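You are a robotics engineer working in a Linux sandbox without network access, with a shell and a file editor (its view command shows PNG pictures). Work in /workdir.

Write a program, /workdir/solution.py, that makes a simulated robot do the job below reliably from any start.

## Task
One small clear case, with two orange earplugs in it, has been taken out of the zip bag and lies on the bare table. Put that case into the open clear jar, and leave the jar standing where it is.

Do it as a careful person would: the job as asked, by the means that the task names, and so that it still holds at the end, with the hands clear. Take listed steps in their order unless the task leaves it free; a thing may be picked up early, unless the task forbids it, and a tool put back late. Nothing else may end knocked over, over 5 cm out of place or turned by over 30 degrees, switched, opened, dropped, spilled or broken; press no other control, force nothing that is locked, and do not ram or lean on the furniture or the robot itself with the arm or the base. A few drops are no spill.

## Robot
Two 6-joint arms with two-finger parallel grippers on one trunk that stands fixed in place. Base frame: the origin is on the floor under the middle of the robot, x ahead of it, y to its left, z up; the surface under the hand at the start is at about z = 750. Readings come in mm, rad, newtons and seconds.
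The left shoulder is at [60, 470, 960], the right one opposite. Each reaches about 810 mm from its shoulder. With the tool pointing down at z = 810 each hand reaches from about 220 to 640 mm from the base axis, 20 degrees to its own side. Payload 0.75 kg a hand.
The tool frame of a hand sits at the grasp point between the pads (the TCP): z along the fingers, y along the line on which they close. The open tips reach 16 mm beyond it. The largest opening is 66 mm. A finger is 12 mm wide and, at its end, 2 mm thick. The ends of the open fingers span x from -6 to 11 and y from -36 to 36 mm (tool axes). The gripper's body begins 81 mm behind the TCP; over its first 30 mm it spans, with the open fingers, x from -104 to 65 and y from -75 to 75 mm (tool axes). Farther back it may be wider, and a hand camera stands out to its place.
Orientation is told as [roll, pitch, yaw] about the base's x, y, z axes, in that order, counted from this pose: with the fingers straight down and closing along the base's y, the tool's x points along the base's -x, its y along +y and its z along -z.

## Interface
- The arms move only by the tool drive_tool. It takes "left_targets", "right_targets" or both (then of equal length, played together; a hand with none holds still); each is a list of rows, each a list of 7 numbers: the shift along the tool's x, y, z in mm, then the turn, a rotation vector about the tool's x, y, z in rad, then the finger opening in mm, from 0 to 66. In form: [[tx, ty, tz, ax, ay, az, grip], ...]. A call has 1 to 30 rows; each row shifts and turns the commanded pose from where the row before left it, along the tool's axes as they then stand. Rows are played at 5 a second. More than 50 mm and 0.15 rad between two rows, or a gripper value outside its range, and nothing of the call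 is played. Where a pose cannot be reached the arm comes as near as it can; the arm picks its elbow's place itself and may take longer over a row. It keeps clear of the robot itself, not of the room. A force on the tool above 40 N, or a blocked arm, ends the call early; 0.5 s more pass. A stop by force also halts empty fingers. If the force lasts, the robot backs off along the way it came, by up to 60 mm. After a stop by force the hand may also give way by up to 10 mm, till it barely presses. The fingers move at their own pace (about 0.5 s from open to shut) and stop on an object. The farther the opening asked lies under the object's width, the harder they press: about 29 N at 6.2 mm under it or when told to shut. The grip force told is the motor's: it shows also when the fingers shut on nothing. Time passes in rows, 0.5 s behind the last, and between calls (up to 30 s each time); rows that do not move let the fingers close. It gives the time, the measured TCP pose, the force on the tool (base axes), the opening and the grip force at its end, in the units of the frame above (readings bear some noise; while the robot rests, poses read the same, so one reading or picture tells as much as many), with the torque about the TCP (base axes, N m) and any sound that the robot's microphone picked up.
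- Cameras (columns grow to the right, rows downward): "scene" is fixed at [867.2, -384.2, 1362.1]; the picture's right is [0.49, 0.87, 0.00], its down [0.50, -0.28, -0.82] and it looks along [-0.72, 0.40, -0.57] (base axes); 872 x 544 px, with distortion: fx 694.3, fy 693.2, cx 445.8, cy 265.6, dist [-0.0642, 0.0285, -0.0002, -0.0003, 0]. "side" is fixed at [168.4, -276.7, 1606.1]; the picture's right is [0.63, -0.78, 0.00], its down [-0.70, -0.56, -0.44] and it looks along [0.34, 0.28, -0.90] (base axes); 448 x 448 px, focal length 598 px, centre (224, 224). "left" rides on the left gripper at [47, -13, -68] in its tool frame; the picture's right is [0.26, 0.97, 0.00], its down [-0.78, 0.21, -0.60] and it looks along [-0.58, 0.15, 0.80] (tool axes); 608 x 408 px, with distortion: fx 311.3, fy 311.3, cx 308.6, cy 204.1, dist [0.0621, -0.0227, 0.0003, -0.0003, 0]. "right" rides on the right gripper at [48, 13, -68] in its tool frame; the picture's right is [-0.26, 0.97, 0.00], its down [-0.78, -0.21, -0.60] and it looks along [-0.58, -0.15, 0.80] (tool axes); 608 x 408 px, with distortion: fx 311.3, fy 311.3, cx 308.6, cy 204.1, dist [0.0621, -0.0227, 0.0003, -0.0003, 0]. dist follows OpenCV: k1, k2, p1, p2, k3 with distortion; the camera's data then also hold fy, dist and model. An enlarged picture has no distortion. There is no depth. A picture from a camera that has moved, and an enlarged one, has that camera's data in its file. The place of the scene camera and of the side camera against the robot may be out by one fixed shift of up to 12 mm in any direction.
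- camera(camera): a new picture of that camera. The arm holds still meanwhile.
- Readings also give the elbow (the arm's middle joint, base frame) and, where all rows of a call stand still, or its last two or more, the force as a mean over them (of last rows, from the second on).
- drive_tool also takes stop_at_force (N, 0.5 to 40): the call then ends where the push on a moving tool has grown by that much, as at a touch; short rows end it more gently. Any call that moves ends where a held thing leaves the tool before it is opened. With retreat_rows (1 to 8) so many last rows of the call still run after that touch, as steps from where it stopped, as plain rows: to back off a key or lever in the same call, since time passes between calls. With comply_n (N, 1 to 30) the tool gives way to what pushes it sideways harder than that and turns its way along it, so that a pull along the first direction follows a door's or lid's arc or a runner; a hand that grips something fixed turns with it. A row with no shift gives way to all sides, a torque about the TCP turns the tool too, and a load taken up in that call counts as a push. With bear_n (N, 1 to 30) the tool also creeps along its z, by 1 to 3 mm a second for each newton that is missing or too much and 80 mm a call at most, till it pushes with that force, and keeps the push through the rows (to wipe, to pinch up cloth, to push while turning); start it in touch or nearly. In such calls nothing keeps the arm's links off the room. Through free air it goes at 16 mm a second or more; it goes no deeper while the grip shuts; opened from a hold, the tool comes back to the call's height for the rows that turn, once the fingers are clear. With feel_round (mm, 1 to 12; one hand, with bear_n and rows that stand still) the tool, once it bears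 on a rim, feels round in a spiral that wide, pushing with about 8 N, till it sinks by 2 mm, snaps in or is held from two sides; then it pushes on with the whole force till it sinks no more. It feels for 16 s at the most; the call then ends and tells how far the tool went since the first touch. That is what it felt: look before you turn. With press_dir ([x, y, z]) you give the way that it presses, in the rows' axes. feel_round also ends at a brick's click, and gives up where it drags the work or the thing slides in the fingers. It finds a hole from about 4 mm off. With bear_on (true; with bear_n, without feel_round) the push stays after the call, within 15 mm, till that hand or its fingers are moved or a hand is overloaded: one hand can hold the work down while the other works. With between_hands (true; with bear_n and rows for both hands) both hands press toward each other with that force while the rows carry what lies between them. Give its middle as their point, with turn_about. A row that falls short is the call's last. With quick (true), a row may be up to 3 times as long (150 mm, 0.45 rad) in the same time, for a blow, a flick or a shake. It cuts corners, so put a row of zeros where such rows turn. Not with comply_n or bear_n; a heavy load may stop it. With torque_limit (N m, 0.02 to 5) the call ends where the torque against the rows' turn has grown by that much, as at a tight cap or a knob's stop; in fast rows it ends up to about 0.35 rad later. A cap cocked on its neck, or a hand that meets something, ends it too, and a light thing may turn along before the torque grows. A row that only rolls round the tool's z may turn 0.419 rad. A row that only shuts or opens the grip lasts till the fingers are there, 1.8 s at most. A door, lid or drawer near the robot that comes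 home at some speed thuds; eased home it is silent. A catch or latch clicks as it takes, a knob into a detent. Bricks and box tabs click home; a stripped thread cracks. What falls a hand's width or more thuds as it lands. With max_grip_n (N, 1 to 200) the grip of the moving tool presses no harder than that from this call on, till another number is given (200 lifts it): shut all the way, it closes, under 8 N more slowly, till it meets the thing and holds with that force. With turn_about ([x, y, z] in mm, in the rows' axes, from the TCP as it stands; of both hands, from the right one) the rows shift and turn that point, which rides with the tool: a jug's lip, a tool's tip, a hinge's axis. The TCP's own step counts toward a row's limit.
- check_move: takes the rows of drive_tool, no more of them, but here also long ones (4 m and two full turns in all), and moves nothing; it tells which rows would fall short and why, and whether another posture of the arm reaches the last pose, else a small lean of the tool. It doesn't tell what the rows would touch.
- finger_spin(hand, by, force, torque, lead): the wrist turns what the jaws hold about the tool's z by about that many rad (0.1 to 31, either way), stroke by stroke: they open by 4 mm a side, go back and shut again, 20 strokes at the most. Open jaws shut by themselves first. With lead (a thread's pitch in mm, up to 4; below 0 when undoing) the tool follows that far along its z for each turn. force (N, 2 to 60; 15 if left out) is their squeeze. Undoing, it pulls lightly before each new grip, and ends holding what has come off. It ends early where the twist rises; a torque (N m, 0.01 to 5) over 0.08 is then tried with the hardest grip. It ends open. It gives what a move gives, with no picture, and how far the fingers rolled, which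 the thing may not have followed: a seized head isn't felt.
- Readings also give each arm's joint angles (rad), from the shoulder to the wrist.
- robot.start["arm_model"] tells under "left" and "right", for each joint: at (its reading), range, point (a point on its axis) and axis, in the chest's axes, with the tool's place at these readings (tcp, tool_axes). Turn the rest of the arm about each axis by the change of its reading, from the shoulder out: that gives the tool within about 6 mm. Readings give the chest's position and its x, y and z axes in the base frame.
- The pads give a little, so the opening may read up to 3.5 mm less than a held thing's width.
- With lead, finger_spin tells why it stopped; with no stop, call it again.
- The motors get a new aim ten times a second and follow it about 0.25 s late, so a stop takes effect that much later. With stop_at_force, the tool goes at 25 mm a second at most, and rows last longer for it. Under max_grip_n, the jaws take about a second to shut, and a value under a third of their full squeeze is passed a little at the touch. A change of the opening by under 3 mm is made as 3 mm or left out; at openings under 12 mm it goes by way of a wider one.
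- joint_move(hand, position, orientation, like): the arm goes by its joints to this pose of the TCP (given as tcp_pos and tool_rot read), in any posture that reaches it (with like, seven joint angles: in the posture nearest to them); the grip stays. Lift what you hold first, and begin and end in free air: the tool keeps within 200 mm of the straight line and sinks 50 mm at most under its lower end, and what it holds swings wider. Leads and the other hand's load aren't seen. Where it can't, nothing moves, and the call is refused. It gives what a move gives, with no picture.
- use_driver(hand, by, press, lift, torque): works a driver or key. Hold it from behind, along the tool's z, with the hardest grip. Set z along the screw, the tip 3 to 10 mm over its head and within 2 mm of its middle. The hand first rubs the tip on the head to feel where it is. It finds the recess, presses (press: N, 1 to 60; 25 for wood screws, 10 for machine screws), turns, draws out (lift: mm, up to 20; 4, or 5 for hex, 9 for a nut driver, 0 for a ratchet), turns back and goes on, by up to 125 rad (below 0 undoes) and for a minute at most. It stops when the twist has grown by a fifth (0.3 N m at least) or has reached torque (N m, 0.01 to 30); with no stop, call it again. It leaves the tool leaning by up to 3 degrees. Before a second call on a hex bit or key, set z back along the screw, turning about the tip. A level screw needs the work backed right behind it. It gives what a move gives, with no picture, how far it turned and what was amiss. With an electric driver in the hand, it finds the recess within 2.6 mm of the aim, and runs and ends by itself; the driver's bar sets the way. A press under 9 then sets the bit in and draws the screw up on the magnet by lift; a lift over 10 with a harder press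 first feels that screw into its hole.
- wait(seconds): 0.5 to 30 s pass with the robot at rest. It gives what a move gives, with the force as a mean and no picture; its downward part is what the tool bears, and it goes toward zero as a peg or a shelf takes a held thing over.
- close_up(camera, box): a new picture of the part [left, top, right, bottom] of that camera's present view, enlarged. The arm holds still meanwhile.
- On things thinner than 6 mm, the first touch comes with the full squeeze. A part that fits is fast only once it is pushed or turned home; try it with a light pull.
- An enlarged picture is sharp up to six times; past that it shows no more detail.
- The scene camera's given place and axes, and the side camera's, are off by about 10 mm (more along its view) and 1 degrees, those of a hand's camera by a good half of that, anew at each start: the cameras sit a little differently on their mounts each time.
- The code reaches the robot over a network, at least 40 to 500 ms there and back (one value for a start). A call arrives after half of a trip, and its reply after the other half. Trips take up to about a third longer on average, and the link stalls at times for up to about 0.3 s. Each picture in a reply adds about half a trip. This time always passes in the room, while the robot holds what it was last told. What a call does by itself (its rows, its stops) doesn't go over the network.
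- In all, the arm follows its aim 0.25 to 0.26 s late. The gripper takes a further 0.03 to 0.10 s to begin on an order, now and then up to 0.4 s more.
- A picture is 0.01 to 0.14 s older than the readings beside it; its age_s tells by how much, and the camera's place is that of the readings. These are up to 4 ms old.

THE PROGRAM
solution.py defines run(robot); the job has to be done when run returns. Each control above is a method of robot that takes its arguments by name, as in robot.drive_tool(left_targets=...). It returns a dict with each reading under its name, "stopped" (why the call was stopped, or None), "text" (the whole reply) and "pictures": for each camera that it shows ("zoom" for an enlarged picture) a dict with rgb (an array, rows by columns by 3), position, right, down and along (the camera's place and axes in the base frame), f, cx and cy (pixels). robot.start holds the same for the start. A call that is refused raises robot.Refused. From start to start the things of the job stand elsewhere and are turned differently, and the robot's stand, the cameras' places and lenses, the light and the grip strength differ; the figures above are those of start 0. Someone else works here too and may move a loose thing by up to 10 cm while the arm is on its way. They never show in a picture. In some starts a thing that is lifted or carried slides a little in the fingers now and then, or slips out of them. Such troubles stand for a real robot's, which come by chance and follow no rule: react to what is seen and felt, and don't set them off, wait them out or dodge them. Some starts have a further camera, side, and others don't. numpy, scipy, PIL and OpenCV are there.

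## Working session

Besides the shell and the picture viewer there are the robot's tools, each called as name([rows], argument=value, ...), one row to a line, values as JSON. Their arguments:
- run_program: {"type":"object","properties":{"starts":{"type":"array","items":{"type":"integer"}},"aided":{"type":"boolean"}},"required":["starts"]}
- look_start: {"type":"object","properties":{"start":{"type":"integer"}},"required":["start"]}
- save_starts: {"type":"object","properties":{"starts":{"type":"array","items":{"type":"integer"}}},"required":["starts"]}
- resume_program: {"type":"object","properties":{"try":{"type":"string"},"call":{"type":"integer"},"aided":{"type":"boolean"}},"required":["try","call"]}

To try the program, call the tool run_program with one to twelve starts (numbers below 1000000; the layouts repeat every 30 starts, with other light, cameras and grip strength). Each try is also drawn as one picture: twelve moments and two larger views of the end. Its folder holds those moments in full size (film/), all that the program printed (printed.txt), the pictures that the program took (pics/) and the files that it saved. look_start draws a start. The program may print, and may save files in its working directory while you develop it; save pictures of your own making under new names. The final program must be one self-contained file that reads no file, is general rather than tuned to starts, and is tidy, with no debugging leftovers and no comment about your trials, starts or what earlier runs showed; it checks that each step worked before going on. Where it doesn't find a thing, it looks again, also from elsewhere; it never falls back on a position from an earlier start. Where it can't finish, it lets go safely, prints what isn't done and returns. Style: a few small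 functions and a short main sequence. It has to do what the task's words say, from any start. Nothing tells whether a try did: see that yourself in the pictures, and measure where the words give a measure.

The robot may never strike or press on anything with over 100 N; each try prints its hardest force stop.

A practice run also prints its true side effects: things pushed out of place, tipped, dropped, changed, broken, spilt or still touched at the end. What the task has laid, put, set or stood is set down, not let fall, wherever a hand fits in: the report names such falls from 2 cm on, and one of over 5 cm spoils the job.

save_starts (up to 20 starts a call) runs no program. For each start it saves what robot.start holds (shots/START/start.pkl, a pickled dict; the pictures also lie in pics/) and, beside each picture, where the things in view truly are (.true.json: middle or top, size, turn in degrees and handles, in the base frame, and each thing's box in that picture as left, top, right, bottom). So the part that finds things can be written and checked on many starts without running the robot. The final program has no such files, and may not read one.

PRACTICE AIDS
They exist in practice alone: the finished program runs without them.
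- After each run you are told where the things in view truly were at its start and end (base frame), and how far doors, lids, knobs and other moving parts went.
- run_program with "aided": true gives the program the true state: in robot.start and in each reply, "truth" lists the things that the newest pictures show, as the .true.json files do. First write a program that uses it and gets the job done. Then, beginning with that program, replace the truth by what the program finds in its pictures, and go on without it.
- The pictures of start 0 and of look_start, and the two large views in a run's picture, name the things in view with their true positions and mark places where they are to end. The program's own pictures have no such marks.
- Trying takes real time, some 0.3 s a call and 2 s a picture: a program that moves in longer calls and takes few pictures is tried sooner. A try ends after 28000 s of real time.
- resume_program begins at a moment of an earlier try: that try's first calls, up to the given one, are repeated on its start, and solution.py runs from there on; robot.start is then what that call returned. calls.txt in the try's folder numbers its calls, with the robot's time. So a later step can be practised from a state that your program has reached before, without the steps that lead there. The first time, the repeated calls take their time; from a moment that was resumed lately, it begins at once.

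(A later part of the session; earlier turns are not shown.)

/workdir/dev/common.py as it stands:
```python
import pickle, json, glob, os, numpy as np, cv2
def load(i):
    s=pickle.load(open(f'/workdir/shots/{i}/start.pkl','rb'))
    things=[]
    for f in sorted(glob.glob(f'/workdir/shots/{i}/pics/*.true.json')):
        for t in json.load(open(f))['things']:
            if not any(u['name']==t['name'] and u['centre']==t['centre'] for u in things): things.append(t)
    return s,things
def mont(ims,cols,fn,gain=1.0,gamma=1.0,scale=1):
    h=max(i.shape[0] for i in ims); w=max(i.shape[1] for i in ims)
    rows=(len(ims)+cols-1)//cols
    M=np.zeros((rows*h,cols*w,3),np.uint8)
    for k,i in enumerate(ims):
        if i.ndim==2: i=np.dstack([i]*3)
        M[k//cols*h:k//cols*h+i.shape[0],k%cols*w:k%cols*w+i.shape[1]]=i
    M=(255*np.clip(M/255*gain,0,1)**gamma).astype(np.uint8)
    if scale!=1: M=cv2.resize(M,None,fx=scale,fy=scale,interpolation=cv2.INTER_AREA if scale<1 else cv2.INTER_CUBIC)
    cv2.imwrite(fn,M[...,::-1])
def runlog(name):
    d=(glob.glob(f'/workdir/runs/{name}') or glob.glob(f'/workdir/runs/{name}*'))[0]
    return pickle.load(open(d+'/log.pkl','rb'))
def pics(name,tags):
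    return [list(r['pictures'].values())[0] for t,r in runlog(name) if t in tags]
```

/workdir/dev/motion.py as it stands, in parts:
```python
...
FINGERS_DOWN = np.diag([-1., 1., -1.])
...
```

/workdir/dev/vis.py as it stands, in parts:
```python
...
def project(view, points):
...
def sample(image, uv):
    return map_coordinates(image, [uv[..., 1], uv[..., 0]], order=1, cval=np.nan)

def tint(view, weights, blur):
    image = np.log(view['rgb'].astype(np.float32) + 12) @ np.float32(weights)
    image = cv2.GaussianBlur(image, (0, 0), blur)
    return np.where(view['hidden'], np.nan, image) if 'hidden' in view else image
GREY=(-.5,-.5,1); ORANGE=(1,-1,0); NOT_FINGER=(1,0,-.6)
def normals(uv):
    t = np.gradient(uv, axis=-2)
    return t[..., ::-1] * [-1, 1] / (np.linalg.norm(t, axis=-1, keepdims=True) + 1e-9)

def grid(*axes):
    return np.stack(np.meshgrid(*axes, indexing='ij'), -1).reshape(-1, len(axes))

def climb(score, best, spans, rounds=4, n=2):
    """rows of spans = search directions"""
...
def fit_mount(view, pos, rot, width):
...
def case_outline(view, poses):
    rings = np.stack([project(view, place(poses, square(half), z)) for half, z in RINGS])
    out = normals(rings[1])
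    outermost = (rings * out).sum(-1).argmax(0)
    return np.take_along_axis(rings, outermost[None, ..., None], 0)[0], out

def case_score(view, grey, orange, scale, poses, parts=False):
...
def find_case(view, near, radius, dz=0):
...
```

```bash
cd /workdir/dev; cat > t4b.py <<'E'
from common import *
from vis import *
import time,warnings;warnings.simplefilter('ignore')
ims=[]
for i in (2,3,5,9,26,38,34,15):
    s,t=load(i)
    for cam in('scene','side'):
        v=s['pictures'][cam]
        r=find_case(v,np.array([480,-50,758.]),400)
        scale = v['f'] / ((np.array([480,-50,758.]) - v['position']) @ v['along'])
        grey, orange = tint(v, GREY, max(.7, .4 * scale)), tint(v, ORANGE, max(.7, .8 * scale))
        for p,sc,b in r[:2]:
            print(i,cam,p.round(0),sc.round(2),np.round(case_score(v,grey,orange,scale,p[None],True),2).ravel())
            u=project(v,p[:3]);ims.append(cv2.resize(cv2.getRectSubPix(v['rgb'],(50,50),tuple(u)),(200,200)))
mont(ims,8,'m.png',gamma=.8)
E
python3 t4b.py
```

```text
2 scene [ 386. -227.  758.    1.] 0.76 [0.82 0.61]
2 scene [ 823. -338.  758.    1.] 0.04 [0.   0.13]
2 side [ 394. -219.  758.    2.] 0.76 [0.75 0.79]
2 side [630. -89. 758.   2.] 0.43 [0.35 0.61]
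3 scene [ 436. -270.  758.    1.] 0.81 [0.83 0.79]
3 scene [ 613. -124.  758.    2.] 0.39 [0.25 0.71]
3 side [ 469. -284.  758.    1.] 0.81 [0.83 0.76]
3 side [ 648. -137.  758.    2.] 0.42 [0.37 0.54]
5 scene [ 452. -194.  758.    0.] 0.86 [0.89 0.79]
5 scene [ 624. -122.  758.    2.] 0.44 [0.36 0.62]
5 side [ 459. -219.  758.    0.] 0.84 [0.85 0.79]
5 side [ 633. -148.  758.    2.] 0.41 [0.34 0.58]
9 scene [388. -98. 758.   2.] 0.71 [0.68 0.78]
9 scene [ 628. -110.  758.    2.] 0.42 [0.31 0.66]
9 side [406. -74. 758.   2.] 0.69 [0.69 0.71]
9 side [640. -88. 758.   2.] 0.34 [0.27 0.51]
26 scene [ 491. -166.  758.    1.] 0.79 [0.79 0.78]
26 scene [667. 344. 758.   3.] 0.18 [-0.01  0.61]
26 side [ 492. -154.  758.    1.] 0.82 [0.83 0.8 ]
26 side [634. -82. 758.   2.] 0.47 [0.43 0.57]
38 scene [ 439. -288.  758.    1.] 0.82 [0.86 0.74]
38 scene [ 621. -148.  758.    2.] 0.42 [0.34 0.59]
38 side [ 459. -254.  758.    1.] 0.78 [0.76 0.82]
38 side [ 639. -113.  758.    2.] 0.47 [0.4  0.62]
34 scene [ 434. -213.  758.    1.] 0.72 [0.7  0.77]
34 scene [674. 349. 758.   1.] 0.17 [0.24 0.  ]
34 side [ 454. -214.  758.    1.] 0.84 [0.86 0.78]
34 side [691. -90. 758.   2.] 0.46 [0.38 0.64]
15 scene [ 439. -110.  758.    2.] 0.83 [0.86 0.75]
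15 scene [667. 289. 758.   2.] 0.04 [0.02 0.07]
15 side [430. -96. 758.   2.] 0.81 [0.83 0.78]
15 side [687. -79. 758.   2.] 0.46 [0.39 0.6 ]
```

View /workdir/dev/m.png

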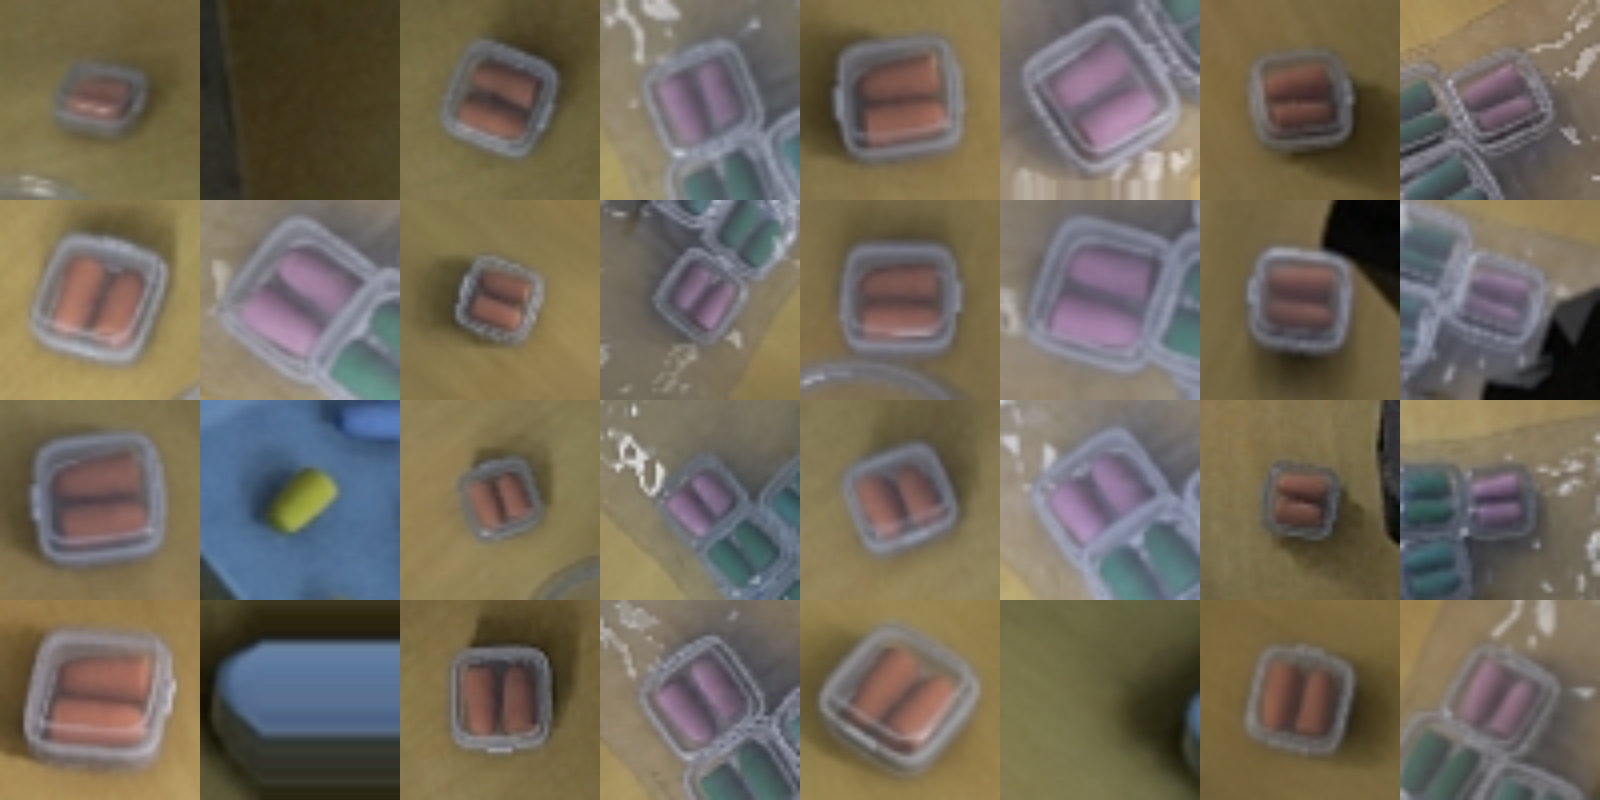

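```bash
cd /workdir/dev; cat >> vis.py <<'E'

def finger_hull(width, side):
    d = np.array([0, 55.])
    return np.vstack([np.c_[x, side * (width / 2 + y), 16 - d] for x in (4.9 + .2 * d, -4.9 - .356 * d) for y in (0 * d, 2 + .445 * d)])

def hide(view, solids):
    mask = np.zeros(view['rgb'].shape[:2], np.uint8)
    for corners in solids:
        between = corners[:, None, None] + np.linspace(0, 1, 6)[:, None] * (corners - corners[:, None])[:, :, None]
        uv = project(view, between.reshape(-1, 3))
        cv2.fillConvexPoly(mask, cv2.convexHull(np.clip(uv, -3000, 3000).astype(np.int32)), 1)
    view['hidden'] = cv2.dilate(mask, np.ones((7, 7))) > 0
E
cat > hv.py <<'E'
from common import *
from vis import *
from motion import Rot,FINGERS_DOWN
import warnings;warnings.simplefilter('ignore')
def handviews(run,tags,verbose=False):
    last=None;best=(None,0);out=[]
    for t,r in runlog(run):
        if 'right_tcp_pos' in r: last=r
        if 'right' in r.get('pictures',{}):
            v=dict(r['pictures']['right'])
            R=Rot.from_euler('xyz',last['right_tool_rot']).as_matrix()@FINGERS_DOWN;T=np.array(last['right_tcp_pos']);w=last['right_grip_width']
            if w>50 and t in('start','c0','c1','c2'):
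                m=fit_mount(v,T,R,w)
                if verbose: print(t,m[0].round(1),m[1].round(2))
                if m[1]>best[1]: best=m
            if t in tags:
                v['position']=v['position']+R@best[0]
                hide(v,[finger_hull(w,s)@R.T+T for s in(-1,1)])
                out.append((t,v,T,R,w,r.get('truth',[])))
    return out
def draw(v,pts,k=2,g=.8):
    im=cv2.resize((255*(v['rgb']/255)**g).astype(np.uint8),None,fx=k,fy=k,interpolation=cv2.INTER_CUBIC)
    if 'hidden' in v:
        h=cv2.resize(v['hidden'].astype(np.uint8),None,fx=k,fy=k)>0;im[h,2]=np.maximum(im[h,2],90)
    for u in pts.reshape(-1,2): 
        if np.isfinite(u).all(): cv2.circle(im,(int((u[0]+.5)*k),int((u[1]+.5)*k)),1,(0,255,0),-1)
    return im
E
cat > t5.py <<'E'
from hv import *
ims=[]
for run in (9,19,24,29,15,1):
    for t,v,T,R,w,tr in handviews(f'007_start{run}',('c0','c1','c2','c3'),True):
        C=min([x for x in tr if x['name']=='earplug case'],key=lambda x:x['centre'][0])
        r=find_case(v,np.r_[C['centre'][:2],758.],100,24)
        p,sc,b=r[0]
        print('   ',run,t,(p[:3]-np.r_[C['centre'][:2],758.]).round(1),f'y{(np.degrees(p[3])-C["yaw"])%180-90:4.0f} s{sc:5.2f}',[round(x[1],2) for x in r[1:]],'tool',(R.T@(p[:3]-T)).round(1))
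        u=project(v,p[:3])*2
        ims.append(cv2.getRectSubPix(draw(v,case_outline(v,p[None])[0]),(320,320),tuple(u)))
mont(ims,6,'m.png')
E
python3 t5.py
```

```text
start [-7.5  2.3  9. ] 0.91
c0 [-7.1  1.5  8.5] 0.88
c1 [-7.4  1.6  8.7] 0.86
c2 [-7.3  2.   8.8] 0.84
    9 c0 [10.5 16.7 15. ] y   3 s 0.60 [np.float32(0.12), np.float32(0.03)] tool [ 18.3  11.3 144.9]
    9 c1 [-0.3 18.1 11.5] y   5 s 0.68 [np.float32(0.16), np.float32(0.07), np.float32(0.01)] tool [14.1 13.8 61.9]
    9 c2 [-3.6 18.8  9.5] y -84 s 0.51 [np.float32(0.15), np.float32(0.13), np.float32(0.09), np.float32(0.05)] tool [ 4.6 18.7 29. ]
    9 c3 [ 19.8  19.8 -22. ] y  -4 s 0.48 [np.float32(0.41), np.float32(0.16), np.float32(0.12), np.float32(0.02)] tool [-7.1 10.8 60. ]
start [ 0.2 -3.3  4.8] 0.74
c0 [-1.6 -3.9  5.3] 0.92
c1 [-1.3 -3.6  5. ] 0.91
c2 [-1.3 -3.6  5. ] 0.9
    19 c0 [-1.7 -0.7 11. ] y  -3 s 0.89 [] tool [  1.1  -2.  144. ]
    19 c1 [-0.9 -3.1  4.5] y  -2 s 0.92 [] tool [-4.6 -3.6 70.6]
    19 c2 [-0.5 -4.3  2.5] y  -2 s 0.91 [np.float32(0.03)] tool [-3.7  0.2 34.2]
    19 c3 [-0.1 -5.4  1. ] y  -2 s 0.88 [np.float32(0.15), np.float32(0.02)] tool [-5.1  1.7 11.8]
start [ -2.2   4.6 -13.5] 0.89
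c0 [ -1.8   4.2 -13.3] 0.79
c1 [ -2.5   4.2 -13.2] 0.8
c2 [ -2.8   4.  -12.8] 0.84
    24 c0 [-0.3  6.3  9.5] y -87 s 0.55 [np.float32(0.04), np.float32(0.04)] tool [ 25.5   4.1 144. ]
    24 c1 [-3.8  6.2  7.5] y   3 s 0.75 [np.float32(0.24), np.float32(0.11), np.float32(0.08), np.float32(0.02)] tool [16.3  6.6 62.2]
    24 c2 [-4.4  6.5  6. ] y -88 s 0.61 [np.float32(0.22), np.float32(0.11), np.float32(0.11), np.float32(0.03)] tool [10.3  6.3 32.2]
    24 c3 [ 20.5  23.2 -33. ] y  -3 s 0.45 [np.float32(0.28), np.float32(0.12), np.float32(0.12), np.float32(0.05), np.float32(0.03)] tool [-16.7   8.9  55.6]
start [ -1.6  -1.2 -12.2] 0.92
c0 [ -0.7  -1.  -12.2] 0.89
c1 [ -1.2  -1.  -11.7] 0.84
c2 [ -1.6  -1.  -11.6] 0.82
    29 c0 [1.2 5.4 8.5] y  -3 s 0.71 [np.float32(0.06), np.float32(0.02)] tool [ 14.    0.3 144.6]
    29 c1 [0.6 3.2 7. ] y  -0 s 0.72 [np.float32(0.08), np.float32(0.04), np.float32(0.01)] tool [12.3 -0.1 64.4]
    29 c2 [0.9 2.4 5.5] y  -2 s 0.62 [np.float32(0.05), np.float32(0.01)] tool [ 5.2  0.5 33.4]
    29 c3 [0.6 1.6 4. ] y  -1 s 0.54 [np.float32(0.15), np.float32(0.1), np.float32(0.06)] tool [-3.1  0.7  9.9]
start [-4.3  6.4  4.7] 0.85
c0 [-4.3  5.6  5.1] 0.9
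c1 [-4.3  5.2  4.8] 0.87
c2 [-4.2  5.1  4.8] 0.84
    15 c0 [-3.5 -5.6 10.5] y  -0 s 0.89 [np.float32(0.03)] tool [  4.5   2.5 144.6]
    15 c1 [-1.  -4.5  5. ] y   0 s 0.90 [np.float32(0.21), np.float32(0.06), np.float32(0.04)] tool [ 6.2  4.4 69.1]
    15 c2 [ 0.  -4.1  2.5] y  -1 s 0.83 [np.float32(0.15), np.float32(0.07), np.float32(0.05), np.float32(0.03)] tool [ 3.8  1.5 36.1]
    15 c3 [ 0.5 -4.   2. ] y  -1 s 0.80 [np.float32(0.08), np.float32(0.05), np.float32(0.04)] tool [ 3.5  0.7 10.5]
start [-11.5  -4.5   9. ] 0.85
c0 [-9.9 -4.7  8.8] 0.87
c1 [-10.3  -6.    8.6] 0.91
c2 [-10.6  -5.7   9.1] 0.9
    1 c0 [ 4.7 -2.1 10. ] y   3 s 0.89 [] tool [  1.6  -7.2 145.2]
    1 c1 [2.5 1.4 4.5] y   3 s 0.91 [] tool [-0.7  1.9 70.2]
    1 c2 [0.9 2.5 2.5] y   4 s 0.88 [np.float32(0.07)] tool [-1.8 -0.7 35.3]
    1 c3 [0.  3.6 1.5] y   3 s 0.81 [] tool [-3.2 -1.6 11.5]
```

View /workdir/dev/m.png

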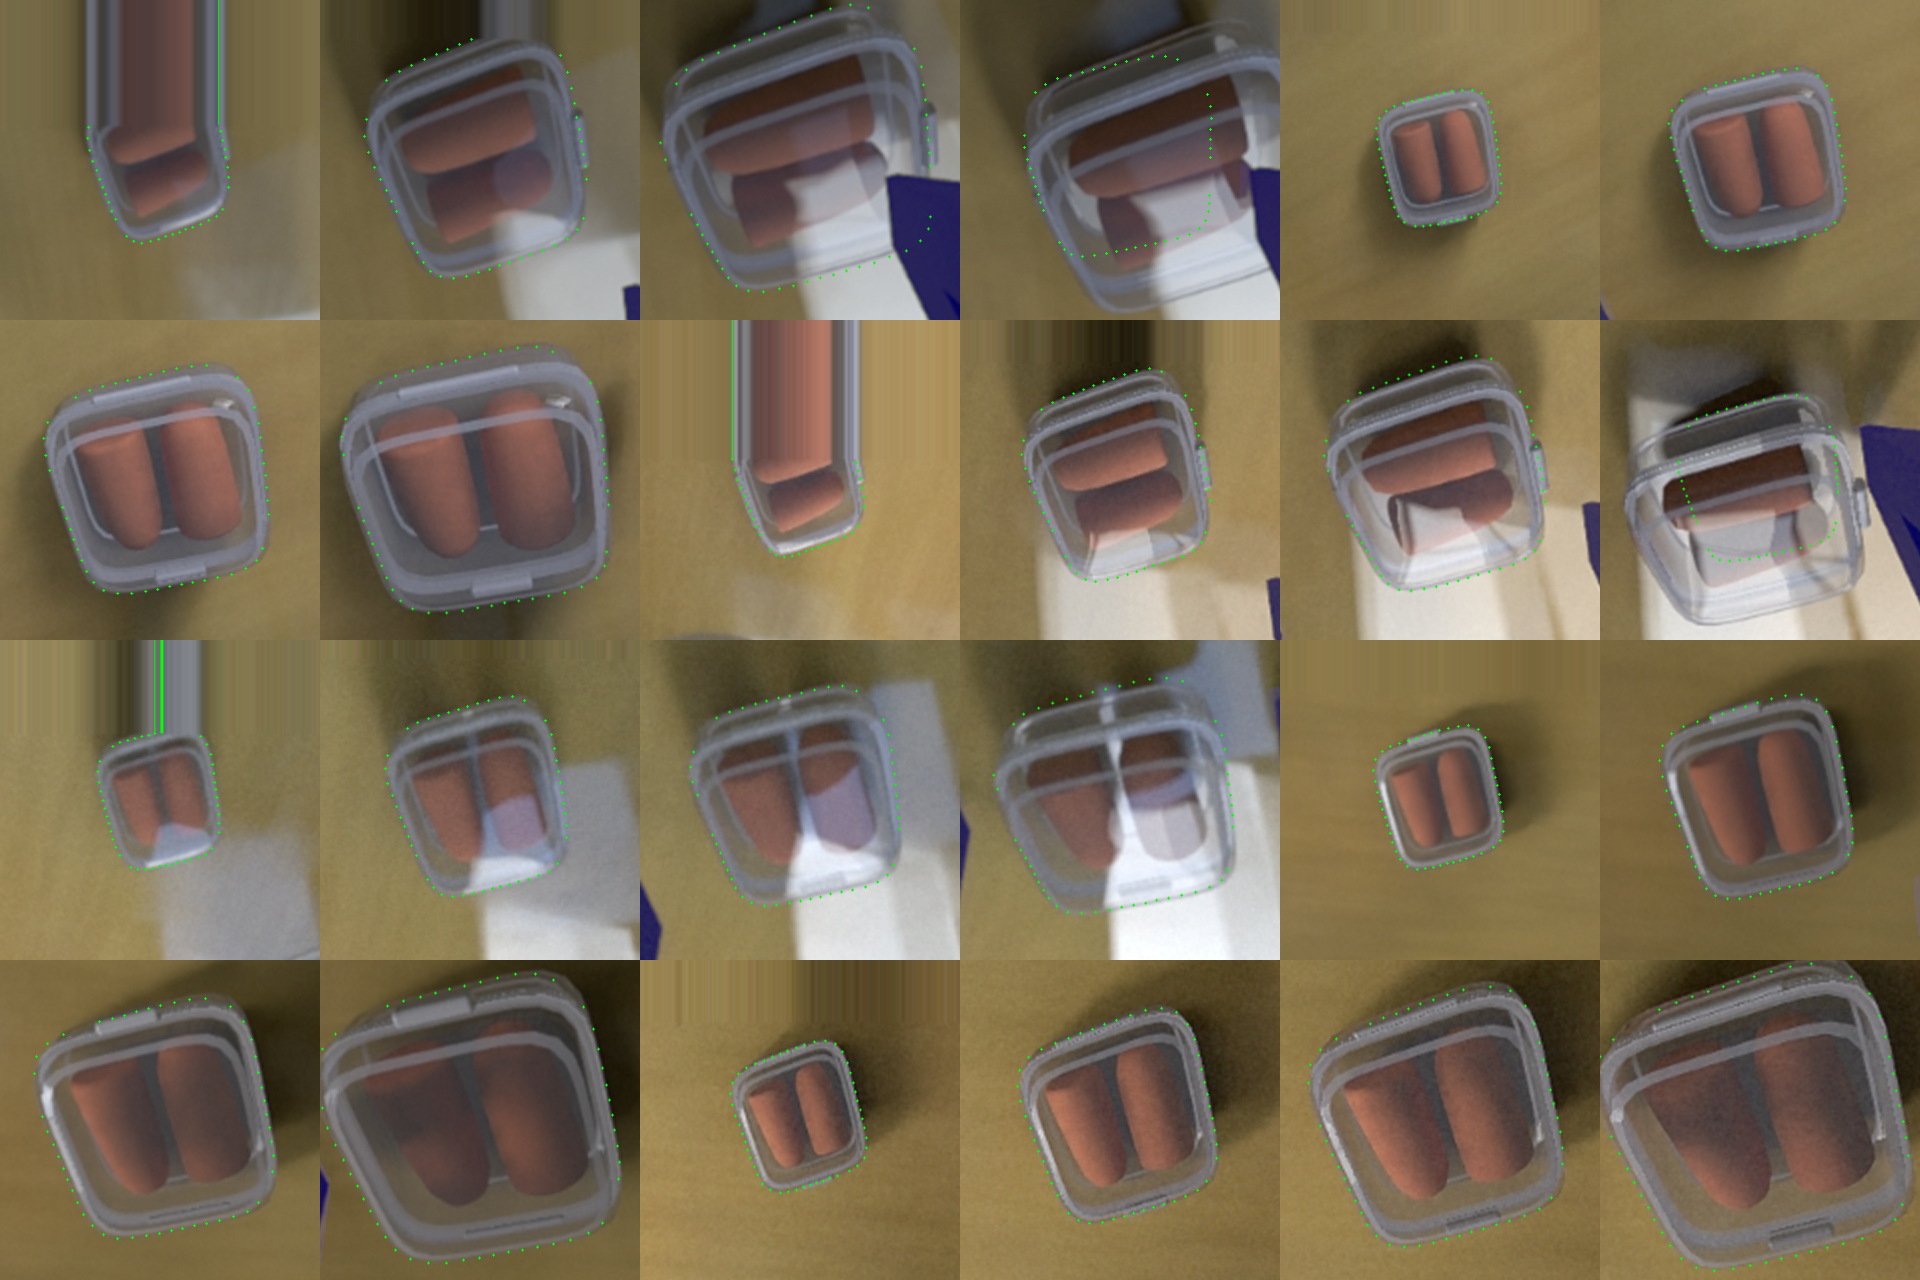

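```bash
cd /workdir/dev; cat > t6.py <<'E'
from hv import *
ims=[]
for run in (19,24,29,15,1):
    for t,v,T,R,w,tr in handviews(f'007_start{run}',('j0','j1','j3')):
        ims.append(draw(v,np.zeros((0,2)),1)[:300,110:520])
mont(ims,5,'m.png',scale=.95)
E
python3 t6.py
```

```text
(no output)
```

View /workdir/dev/m.png

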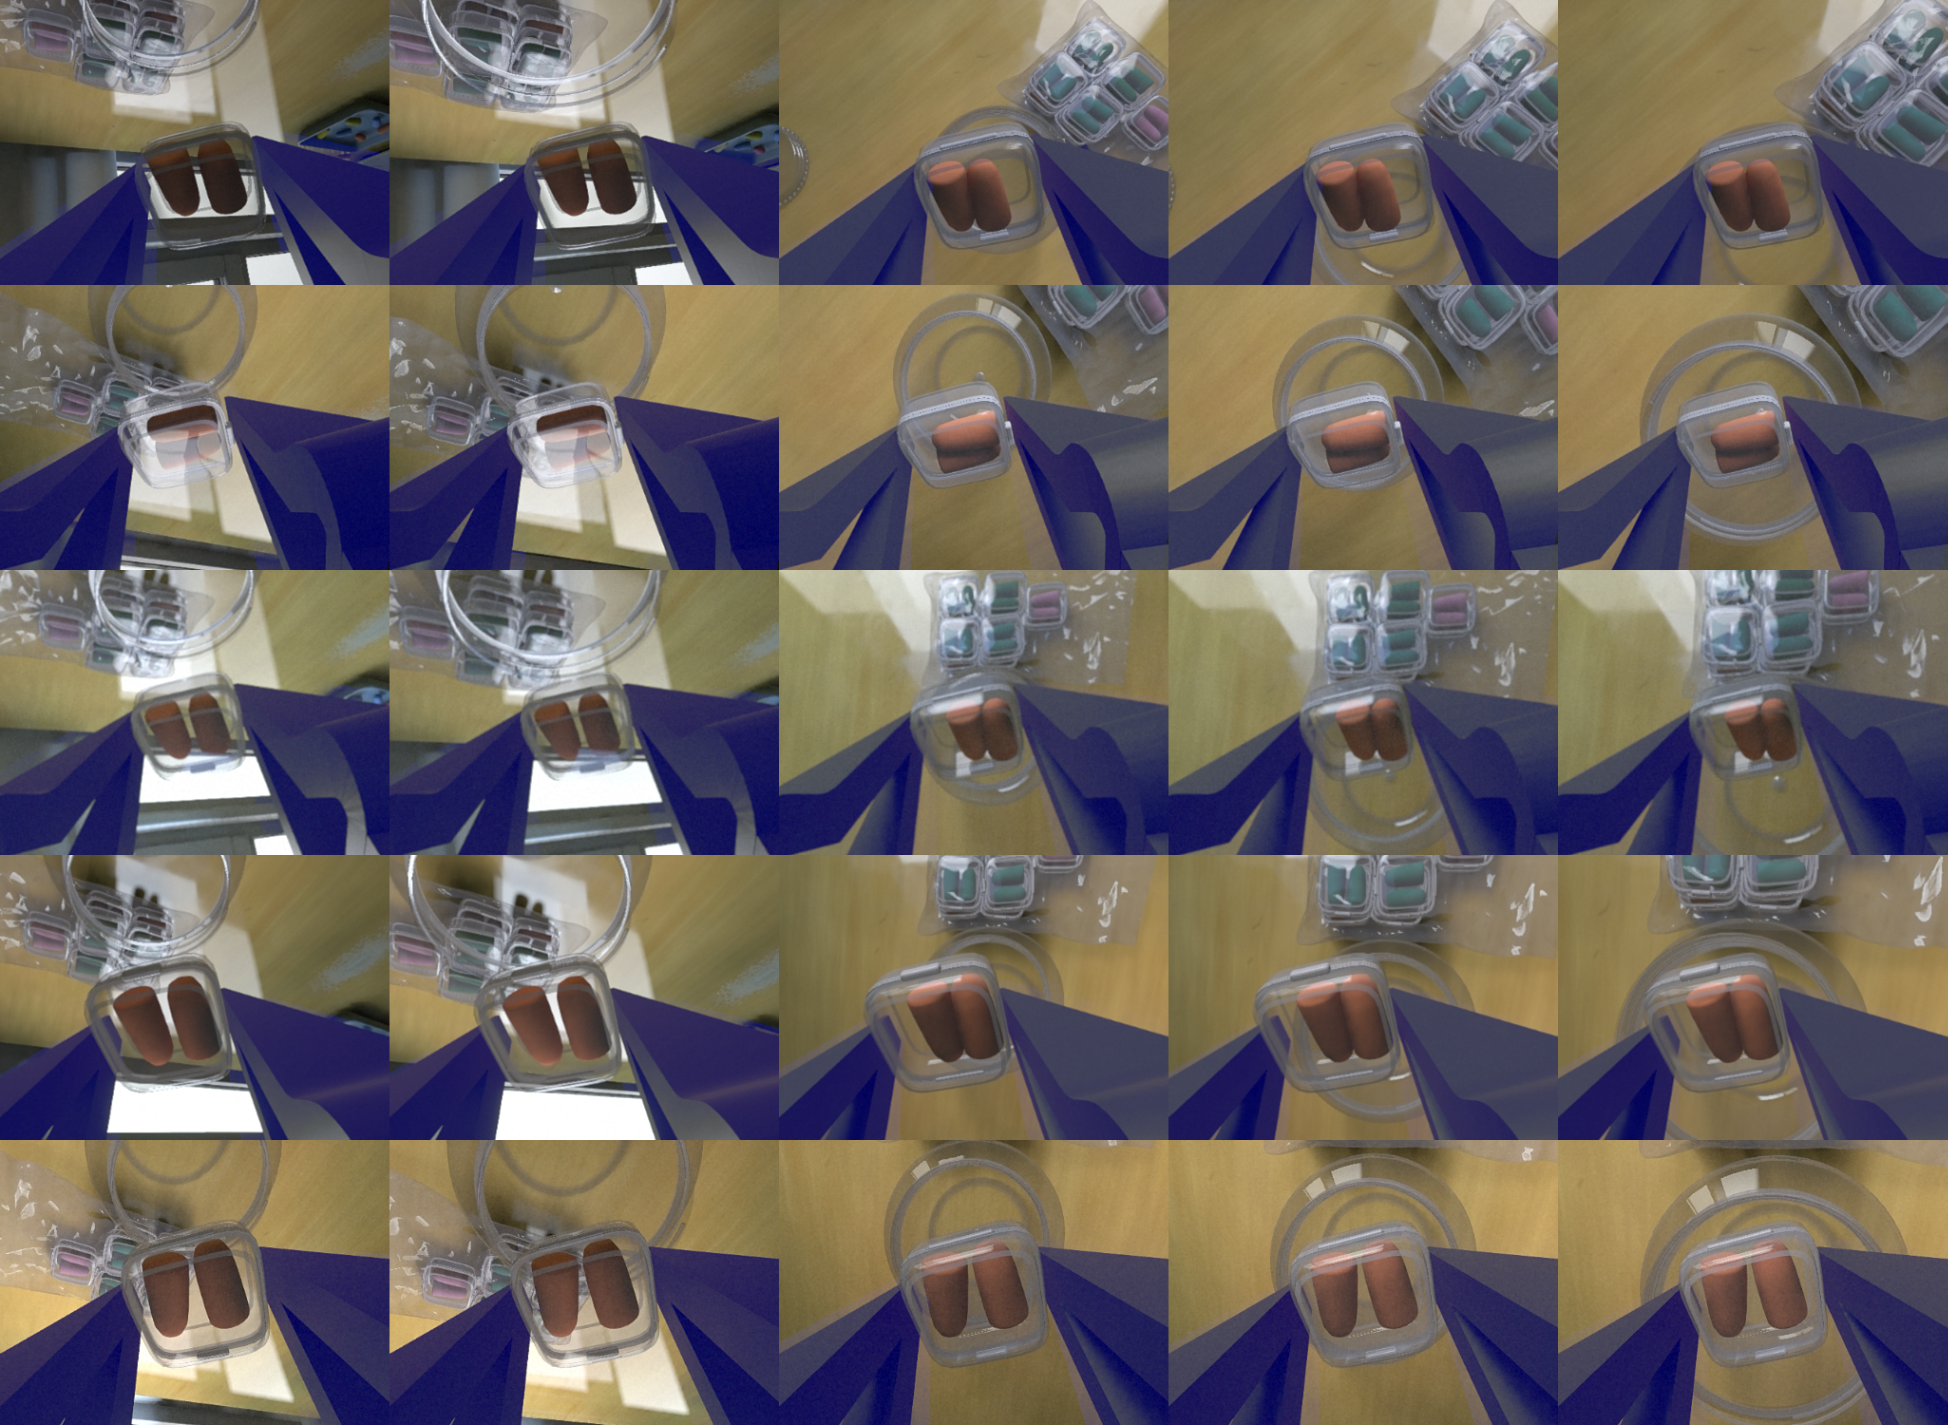

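```bash
cd /workdir/dev; cat >> vis.py <<'E'

CIRCLE = np.exp(2j * np.pi * np.arange(36) / 36)
def jar_ring(view, poses, radius, height):
    xy = (poses[:, 0] + 1j * poses[:, 1] + (poses[:, 3] + 1j * poses[:, 4]) * (1 - height / 90))[:, None] + radius * CIRCLE
    return project(view, np.stack([xy.real, xy.imag, poses[:, 2:3] + height - 100 + 0 * xy.real], -1))
BELLY=((40,2),(44,13),(48,30),(49.8,50),(49.5,63),(45,76))
def jar_outline(view, poses):
    rings = np.stack([jar_ring(view, poses, r, h) for r, h in BELLY])
    out = normals(rings[3])
    return np.take_along_axis(rings, (rings * out).sum(-1).argmax(0)[None, ..., None], 0)[0], out

def jar_score(view, grey, gap, poses, parts=False):
    terms=[]
    for radius, height in ((36.8, 85.5), (36, 95), (36.5, 1)):
        uv = jar_ring(view, poses, radius, height)
        out = gap * normals(uv)
        a,b=sample(grey, uv + out), sample(grey, uv - out)
        ridge = sample(grey, uv) - (a+b)/2 - .3*abs(a-b)
        terms.append(np.nan_to_num(np.tanh(ridge / .06)).mean(1))
    uv, out = jar_outline(view, poses)
    terms.append(np.nan_to_num(np.tanh((sample(grey, uv - .6*gap * out) - sample(grey, uv + .6*gap * out)) / .06)).mean(1))
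    if parts: return np.array(terms)
    return np.array([.35,.15,.25,.25])@terms

def find_jar(view, near, radius, dz=0):
    scale = view['f'] / ((near - view['position']) @ view['along'])
    ray = near - view['position']; ray /= -ray[2]
    xy = grid(*[np.arange(-radius, radius + 1, 3.)] * 2, np.linspace(-dz,dz,5 if dz else 1))
    tries = np.c_[near+np.c_[xy[:,:2],0*xy[:,0]]+np.outer(xy[:,2],ray), np.zeros((len(xy), 2))]
    uv=project(view,tries[:,:3])
    h,w=view['rgb'].shape[:2]
    tries=tries[(abs(uv-[w/2,h/2])<np.array([w/2,h/2])+20*scale).all(1)]
    if not len(tries): return []
    grey = tint(view, GREY, max(.8, 1.3 * scale))
    scores = np.concatenate([jar_score(view, grey, max(2.5,5*scale), t) for t in np.array_split(tries,len(tries)//4000+1)])
    grey = tint(view, GREY, max(.7, .6 * scale))
    results=[]
    for _ in range(4):
        pose = tries[scores.argmax()]
        scores[np.hypot(*(tries[:,:2]-pose[:2]).T)<15]=-1
        spans=np.array([[2,0,0,0,0],[0,2,0,0,0]]+([np.r_[ray*dz/4,0,0],[0,0,0,4,0],[0,0,0,0,4]] if dz else []))
        results.append(climb(lambda p: jar_score(view, grey, max(2,3.5*scale), p), pose, spans,n=1 if dz else 2))
        results[-1]+=(jar_score(view, grey, max(2,3.5*scale), results[-1][0][None],True).ravel(),)
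    return sorted(results,key=lambda r:-r[1])
E
cat > t7.py <<'E'
from common import *
from vis import *
import time,warnings;warnings.simplefilter('ignore')
for i in range(40):
    s,t=load(i)
    J=[x for x in t if x['name']=='knobbed jar'][0]['centre']
    line=f'{i:2d}'
    for cam in('scene','side'):
        t0=time.time()
        r=find_jar(s['pictures'][cam],np.array([480,-50,850.]),250)
        p,sc,b=r[0]
        e=p[:2]-J[:2]
        o=[x for x in r if np.hypot(*(x[0][:2]-p[:2]))>30]
        line+=f' | {e[0]:5.0f} {e[1]:5.0f} s{sc:5.2f} {b.round(2)} 2nd{o[0][1] if o else 0:5.2f}'
    print(line,round(time.time()-t0,2))
E
python3 t7.py
```

```text
 0 |    -7     6 s 0.77 [0.92 0.38 0.71 0.84] 2nd 0.23 |     9    12 s 0.40 [0.6  0.2  0.46 0.17] 2nd 0.08 0.81
 1 |    14    37 s 0.23 [0.16 0.05 0.46 0.2 ] 2nd 0.09 |    -6    12 s 0.81 [0.91 0.68 0.61 0.93] 2nd 0.22 0.6
 2 |   -14   -16 s 0.58 [0.84 0.09 0.61 0.49] 2nd 0.13 |    -8    -4 s 0.76 [0.94 0.92 0.35 0.81] 2nd 0.26 0.7
 3 |   -22    12 s 0.77 [0.83 0.41 0.72 0.94] 2nd 0.20 |    10    -0 s 0.73 [0.86 0.36 0.78 0.72] 2nd 0.14 0.67
 4 |   -10    -8 s 0.75 [0.79 0.63 0.57 0.97] 2nd 0.22 |     2    -0 s 0.65 [0.79 0.78 0.39 0.65] 2nd 0.20 0.78
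 5 |    -9    13 s 0.84 [0.82 0.81 0.73 0.99] 2nd 0.29 |    -1   -11 s 0.76 [0.95 0.92 0.28 0.86] 2nd 0.21 0.77
 6 |   -13     6 s 0.76 [0.93 0.32 0.76 0.79] 2nd 0.13 |    12    -6 s 0.50 [0.63 0.14 0.49 0.55] 2nd 0.07 0.79
 7 |     8     5 s 0.82 [0.83 0.72 0.71 0.96] 2nd 0.19 |    -2    12 s 0.53 [0.62 0.27 0.64 0.47] 2nd 0.08 0.77
 8 |     6    -8 s 0.69 [0.91 0.28 0.74 0.59] 2nd 0.22 |     6    -1 s 0.76 [0.96 0.84 0.3  0.91] 2nd 0.13 0.7
 9 |   -13   -25 s 0.63 [0.74 0.13 0.44 0.95] 2nd 0.19 |     0    -2 s 0.28 [0.34 0.16 0.2  0.34] 2nd 0.14 0.76
10 |    -0     0 s 0.70 [0.73 0.4  0.6  0.95] 2nd 0.19 |     8    -6 s 0.81 [0.96 0.95 0.36 0.96] 2nd 0.16 0.62
11 |     8    12 s 0.56 [0.81 0.3  0.4  0.54] 2nd 0.12 |   -13     4 s 0.68 [0.77 0.53 0.69 0.63] 2nd 0.14 0.77
12 |    -8    16 s 0.32 [0.17 0.45 0.28 0.51] 2nd 0.22 |     7    -1 s 0.76 [0.92 0.92 0.48 0.71] 2nd 0.24 0.71
13 |     9     1 s 0.75 [0.9  0.49 0.64 0.83] 2nd 0.23 |     9    -3 s 0.72 [0.89 0.56 0.59 0.71] 2nd 0.17 0.71
14 |    14     2 s 0.76 [0.75 0.89 0.48 0.99] 2nd 0.22 |    -6     7 s 0.54 [0.61 0.23 0.64 0.55] 2nd 0.17 0.77
15 |    13    -8 s 0.67 [0.87 0.38 0.46 0.77] 2nd 0.19 |     2     7 s 0.80 [0.95 0.92 0.69 0.63] 2nd 0.21 0.72
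16 |     1     2 s 0.67 [0.83 0.5  0.76 0.46] 2nd 0.06 |    -9     4 s 0.64 [0.73 0.49 0.68 0.57] 2nd 0.14 0.78
17 |   -19    13 s 0.78 [0.82 0.63 0.62 0.98] 2nd 0.16 |    15    12 s 0.66 [0.77 0.23 0.78 0.63] 2nd 0.07 0.77
18 |    -6   -19 s 0.63 [0.71 0.4  0.74 0.53] 2nd 0.10 |    -4    -3 s 0.77 [0.84 0.78 0.51 0.93] 2nd 0.16 0.64
19 |     7    12 s 0.80 [0.92 0.34 0.72 0.98] 2nd 0.18 |     4    -7 s 0.86 [0.99 0.94 0.6  0.91] 2nd 0.17 0.73
20 |   -20    -8 s 0.72 [0.87 0.23 0.62 0.89] 2nd 0.19 |    -6    -8 s 0.82 [0.93 0.85 0.49 0.96] 2nd 0.20 0.51
21 |     2    11 s 0.80 [0.81 0.8  0.61 0.98] 2nd 0.18 |    10   -10 s 0.66 [0.77 0.29 0.73 0.64] 2nd 0.06 0.66
22 |    80    51 s 0.07 [-0.03 -0.04  0.14  0.18] 2nd 0.06 |     6     4 s 0.80 [0.98 0.96 0.59 0.66] 2nd 0.19 0.65
23 |   -11   -25 s 0.62 [0.76 0.33 0.73 0.48] 2nd 0.22 |    -7    -0 s 0.86 [0.98 0.97 0.51 0.97] 2nd 0.22 0.61
24 |   -29    23 s 0.29 [0.5  0.15 0.06 0.32] 2nd 0.08 |     4    10 s 0.71 [0.83 0.82 0.51 0.68] 2nd 0.23 0.79
25 |    -6    26 s 0.72 [0.74 0.33 0.72 0.92] 2nd 0.18 |    -6     5 s 0.82 [0.91 0.84 0.72 0.77] 2nd 0.16 0.7
26 |    -0    -5 s 0.78 [0.83 0.66 0.59 0.99] 2nd 0.15 |    -1     5 s 0.73 [0.9  0.82 0.26 0.9 ] 2nd 0.25 0.8
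27 |    17    17 s 0.77 [0.93 0.09 0.73 0.99] 2nd 0.25 |   -12     1 s 0.82 [0.96 0.85 0.43 0.98] 2nd 0.23 0.83
28 |    -1    13 s 0.67 [0.66 0.51 0.49 0.95] 2nd 0.13 |    21    -1 s 0.65 [0.85 0.74 0.04 0.93] 2nd 0.20 0.78
29 |    -2     6 s 0.75 [0.86 0.42 0.63 0.91] 2nd 0.08 |     5    -5 s 0.80 [0.97 0.95 0.6  0.69] 2nd 0.14 0.89
30 |    -9     2 s 0.70 [0.86 0.6  0.78 0.45] 2nd 0.12 |    -6   -14 s 0.67 [0.84 0.56 0.59 0.57] 2nd 0.14 0.69
31 |     2    10 s 0.71 [0.83 0.38 0.68 0.76] 2nd 0.15 |     1     3 s 0.47 [0.59 0.48 0.55 0.24] 2nd 0.16 0.76
32 |    -7   -15 s 0.75 [0.75 0.66 0.56 0.98] 2nd 0.12 |    22    -4 s 0.50 [0.58 0.11 0.66 0.48] 2nd 0.09 0.78
33 |    -0    -7 s 0.73 [0.8  0.32 0.63 0.98] 2nd 0.26 |     6    12 s 0.78 [0.93 0.88 0.64 0.67] 2nd 0.15 0.74
34 |   -10     0 s 0.31 [0.05 0.59 0.52 0.3 ] 2nd 0.08 |     4    -4 s 0.78 [0.96 0.97 0.36 0.83] 2nd 0.20 0.71
35 |    -6    18 s 0.67 [0.75 0.33 0.64 0.8 ] 2nd 0.12 |     2    -9 s 0.70 [0.82 0.26 0.8  0.68] 2nd 0.13 0.59
36 |     9    -3 s 0.79 [0.92 0.19 0.78 0.98] 2nd 0.20 |     2     5 s 0.79 [0.87 0.82 0.75 0.68] 2nd 0.11 0.7
37 |    13     6 s 0.63 [0.86 0.39 0.6  0.49] 2nd 0.07 |    21    13 s 0.33 [0.41 0.1  0.34 0.33] 2nd 0.11 0.76
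38 |   -14    -9 s 0.82 [0.83 0.82 0.66 0.99] 2nd 0.23 |     4    22 s 0.63 [0.89 0.84 0.25 0.51] 2nd 0.12 0.74
39 |   -14   -12 s 0.72 [0.79 0.33 0.65 0.93] 2nd 0.22 |    -1    -7 s 0.73 [0.86 0.46 0.67 0.75] 2nd 0.14 0.76
```

```bash
cd /workdir/dev; cat > t8.py <<'E'
from hv import *
print({(x['name'],tuple(x['size'])) for i in range(40) for x in load(i)[1] if 'size' in x})
ims=[]
for i,cam in ((1,'scene'),(12,'scene'),(22,'scene'),(24,'scene'),(34,'scene'),(9,'side'),(37,'side'),(0,'side')):
    s,t=load(i);v=s['pictures'][cam]
    J=np.array([x for x in t if x['name']=='knobbed jar'][0]['centre'])
    p=find_jar(v,np.r_[J[:2],850.],40)[0][0][None]
    pts=np.vstack([jar_ring(v,p,36.8,85.5),jar_ring(v,p,36.5,1),jar_outline(v,p)[0]])
    ims.append(cv2.getRectSubPix(draw(v,pts,3),(450,450),tuple(3*project(v,J))))
mont(ims,4,'m.png')
E
python3 t8.py
```

```text
{('earplug case', (35.0, 35.0, 10.0)), ('knobbed jar', (99.0, 99.0, 100.0)), ('spare case', (35.0, 35.0, 10.0)), ('earplug', (24.0, 11.0, 11.0)), ('sorting tray', (170.0, 120.0, 22.0)), ('jar lid', (79.0, 79.0, 44.0))}
```

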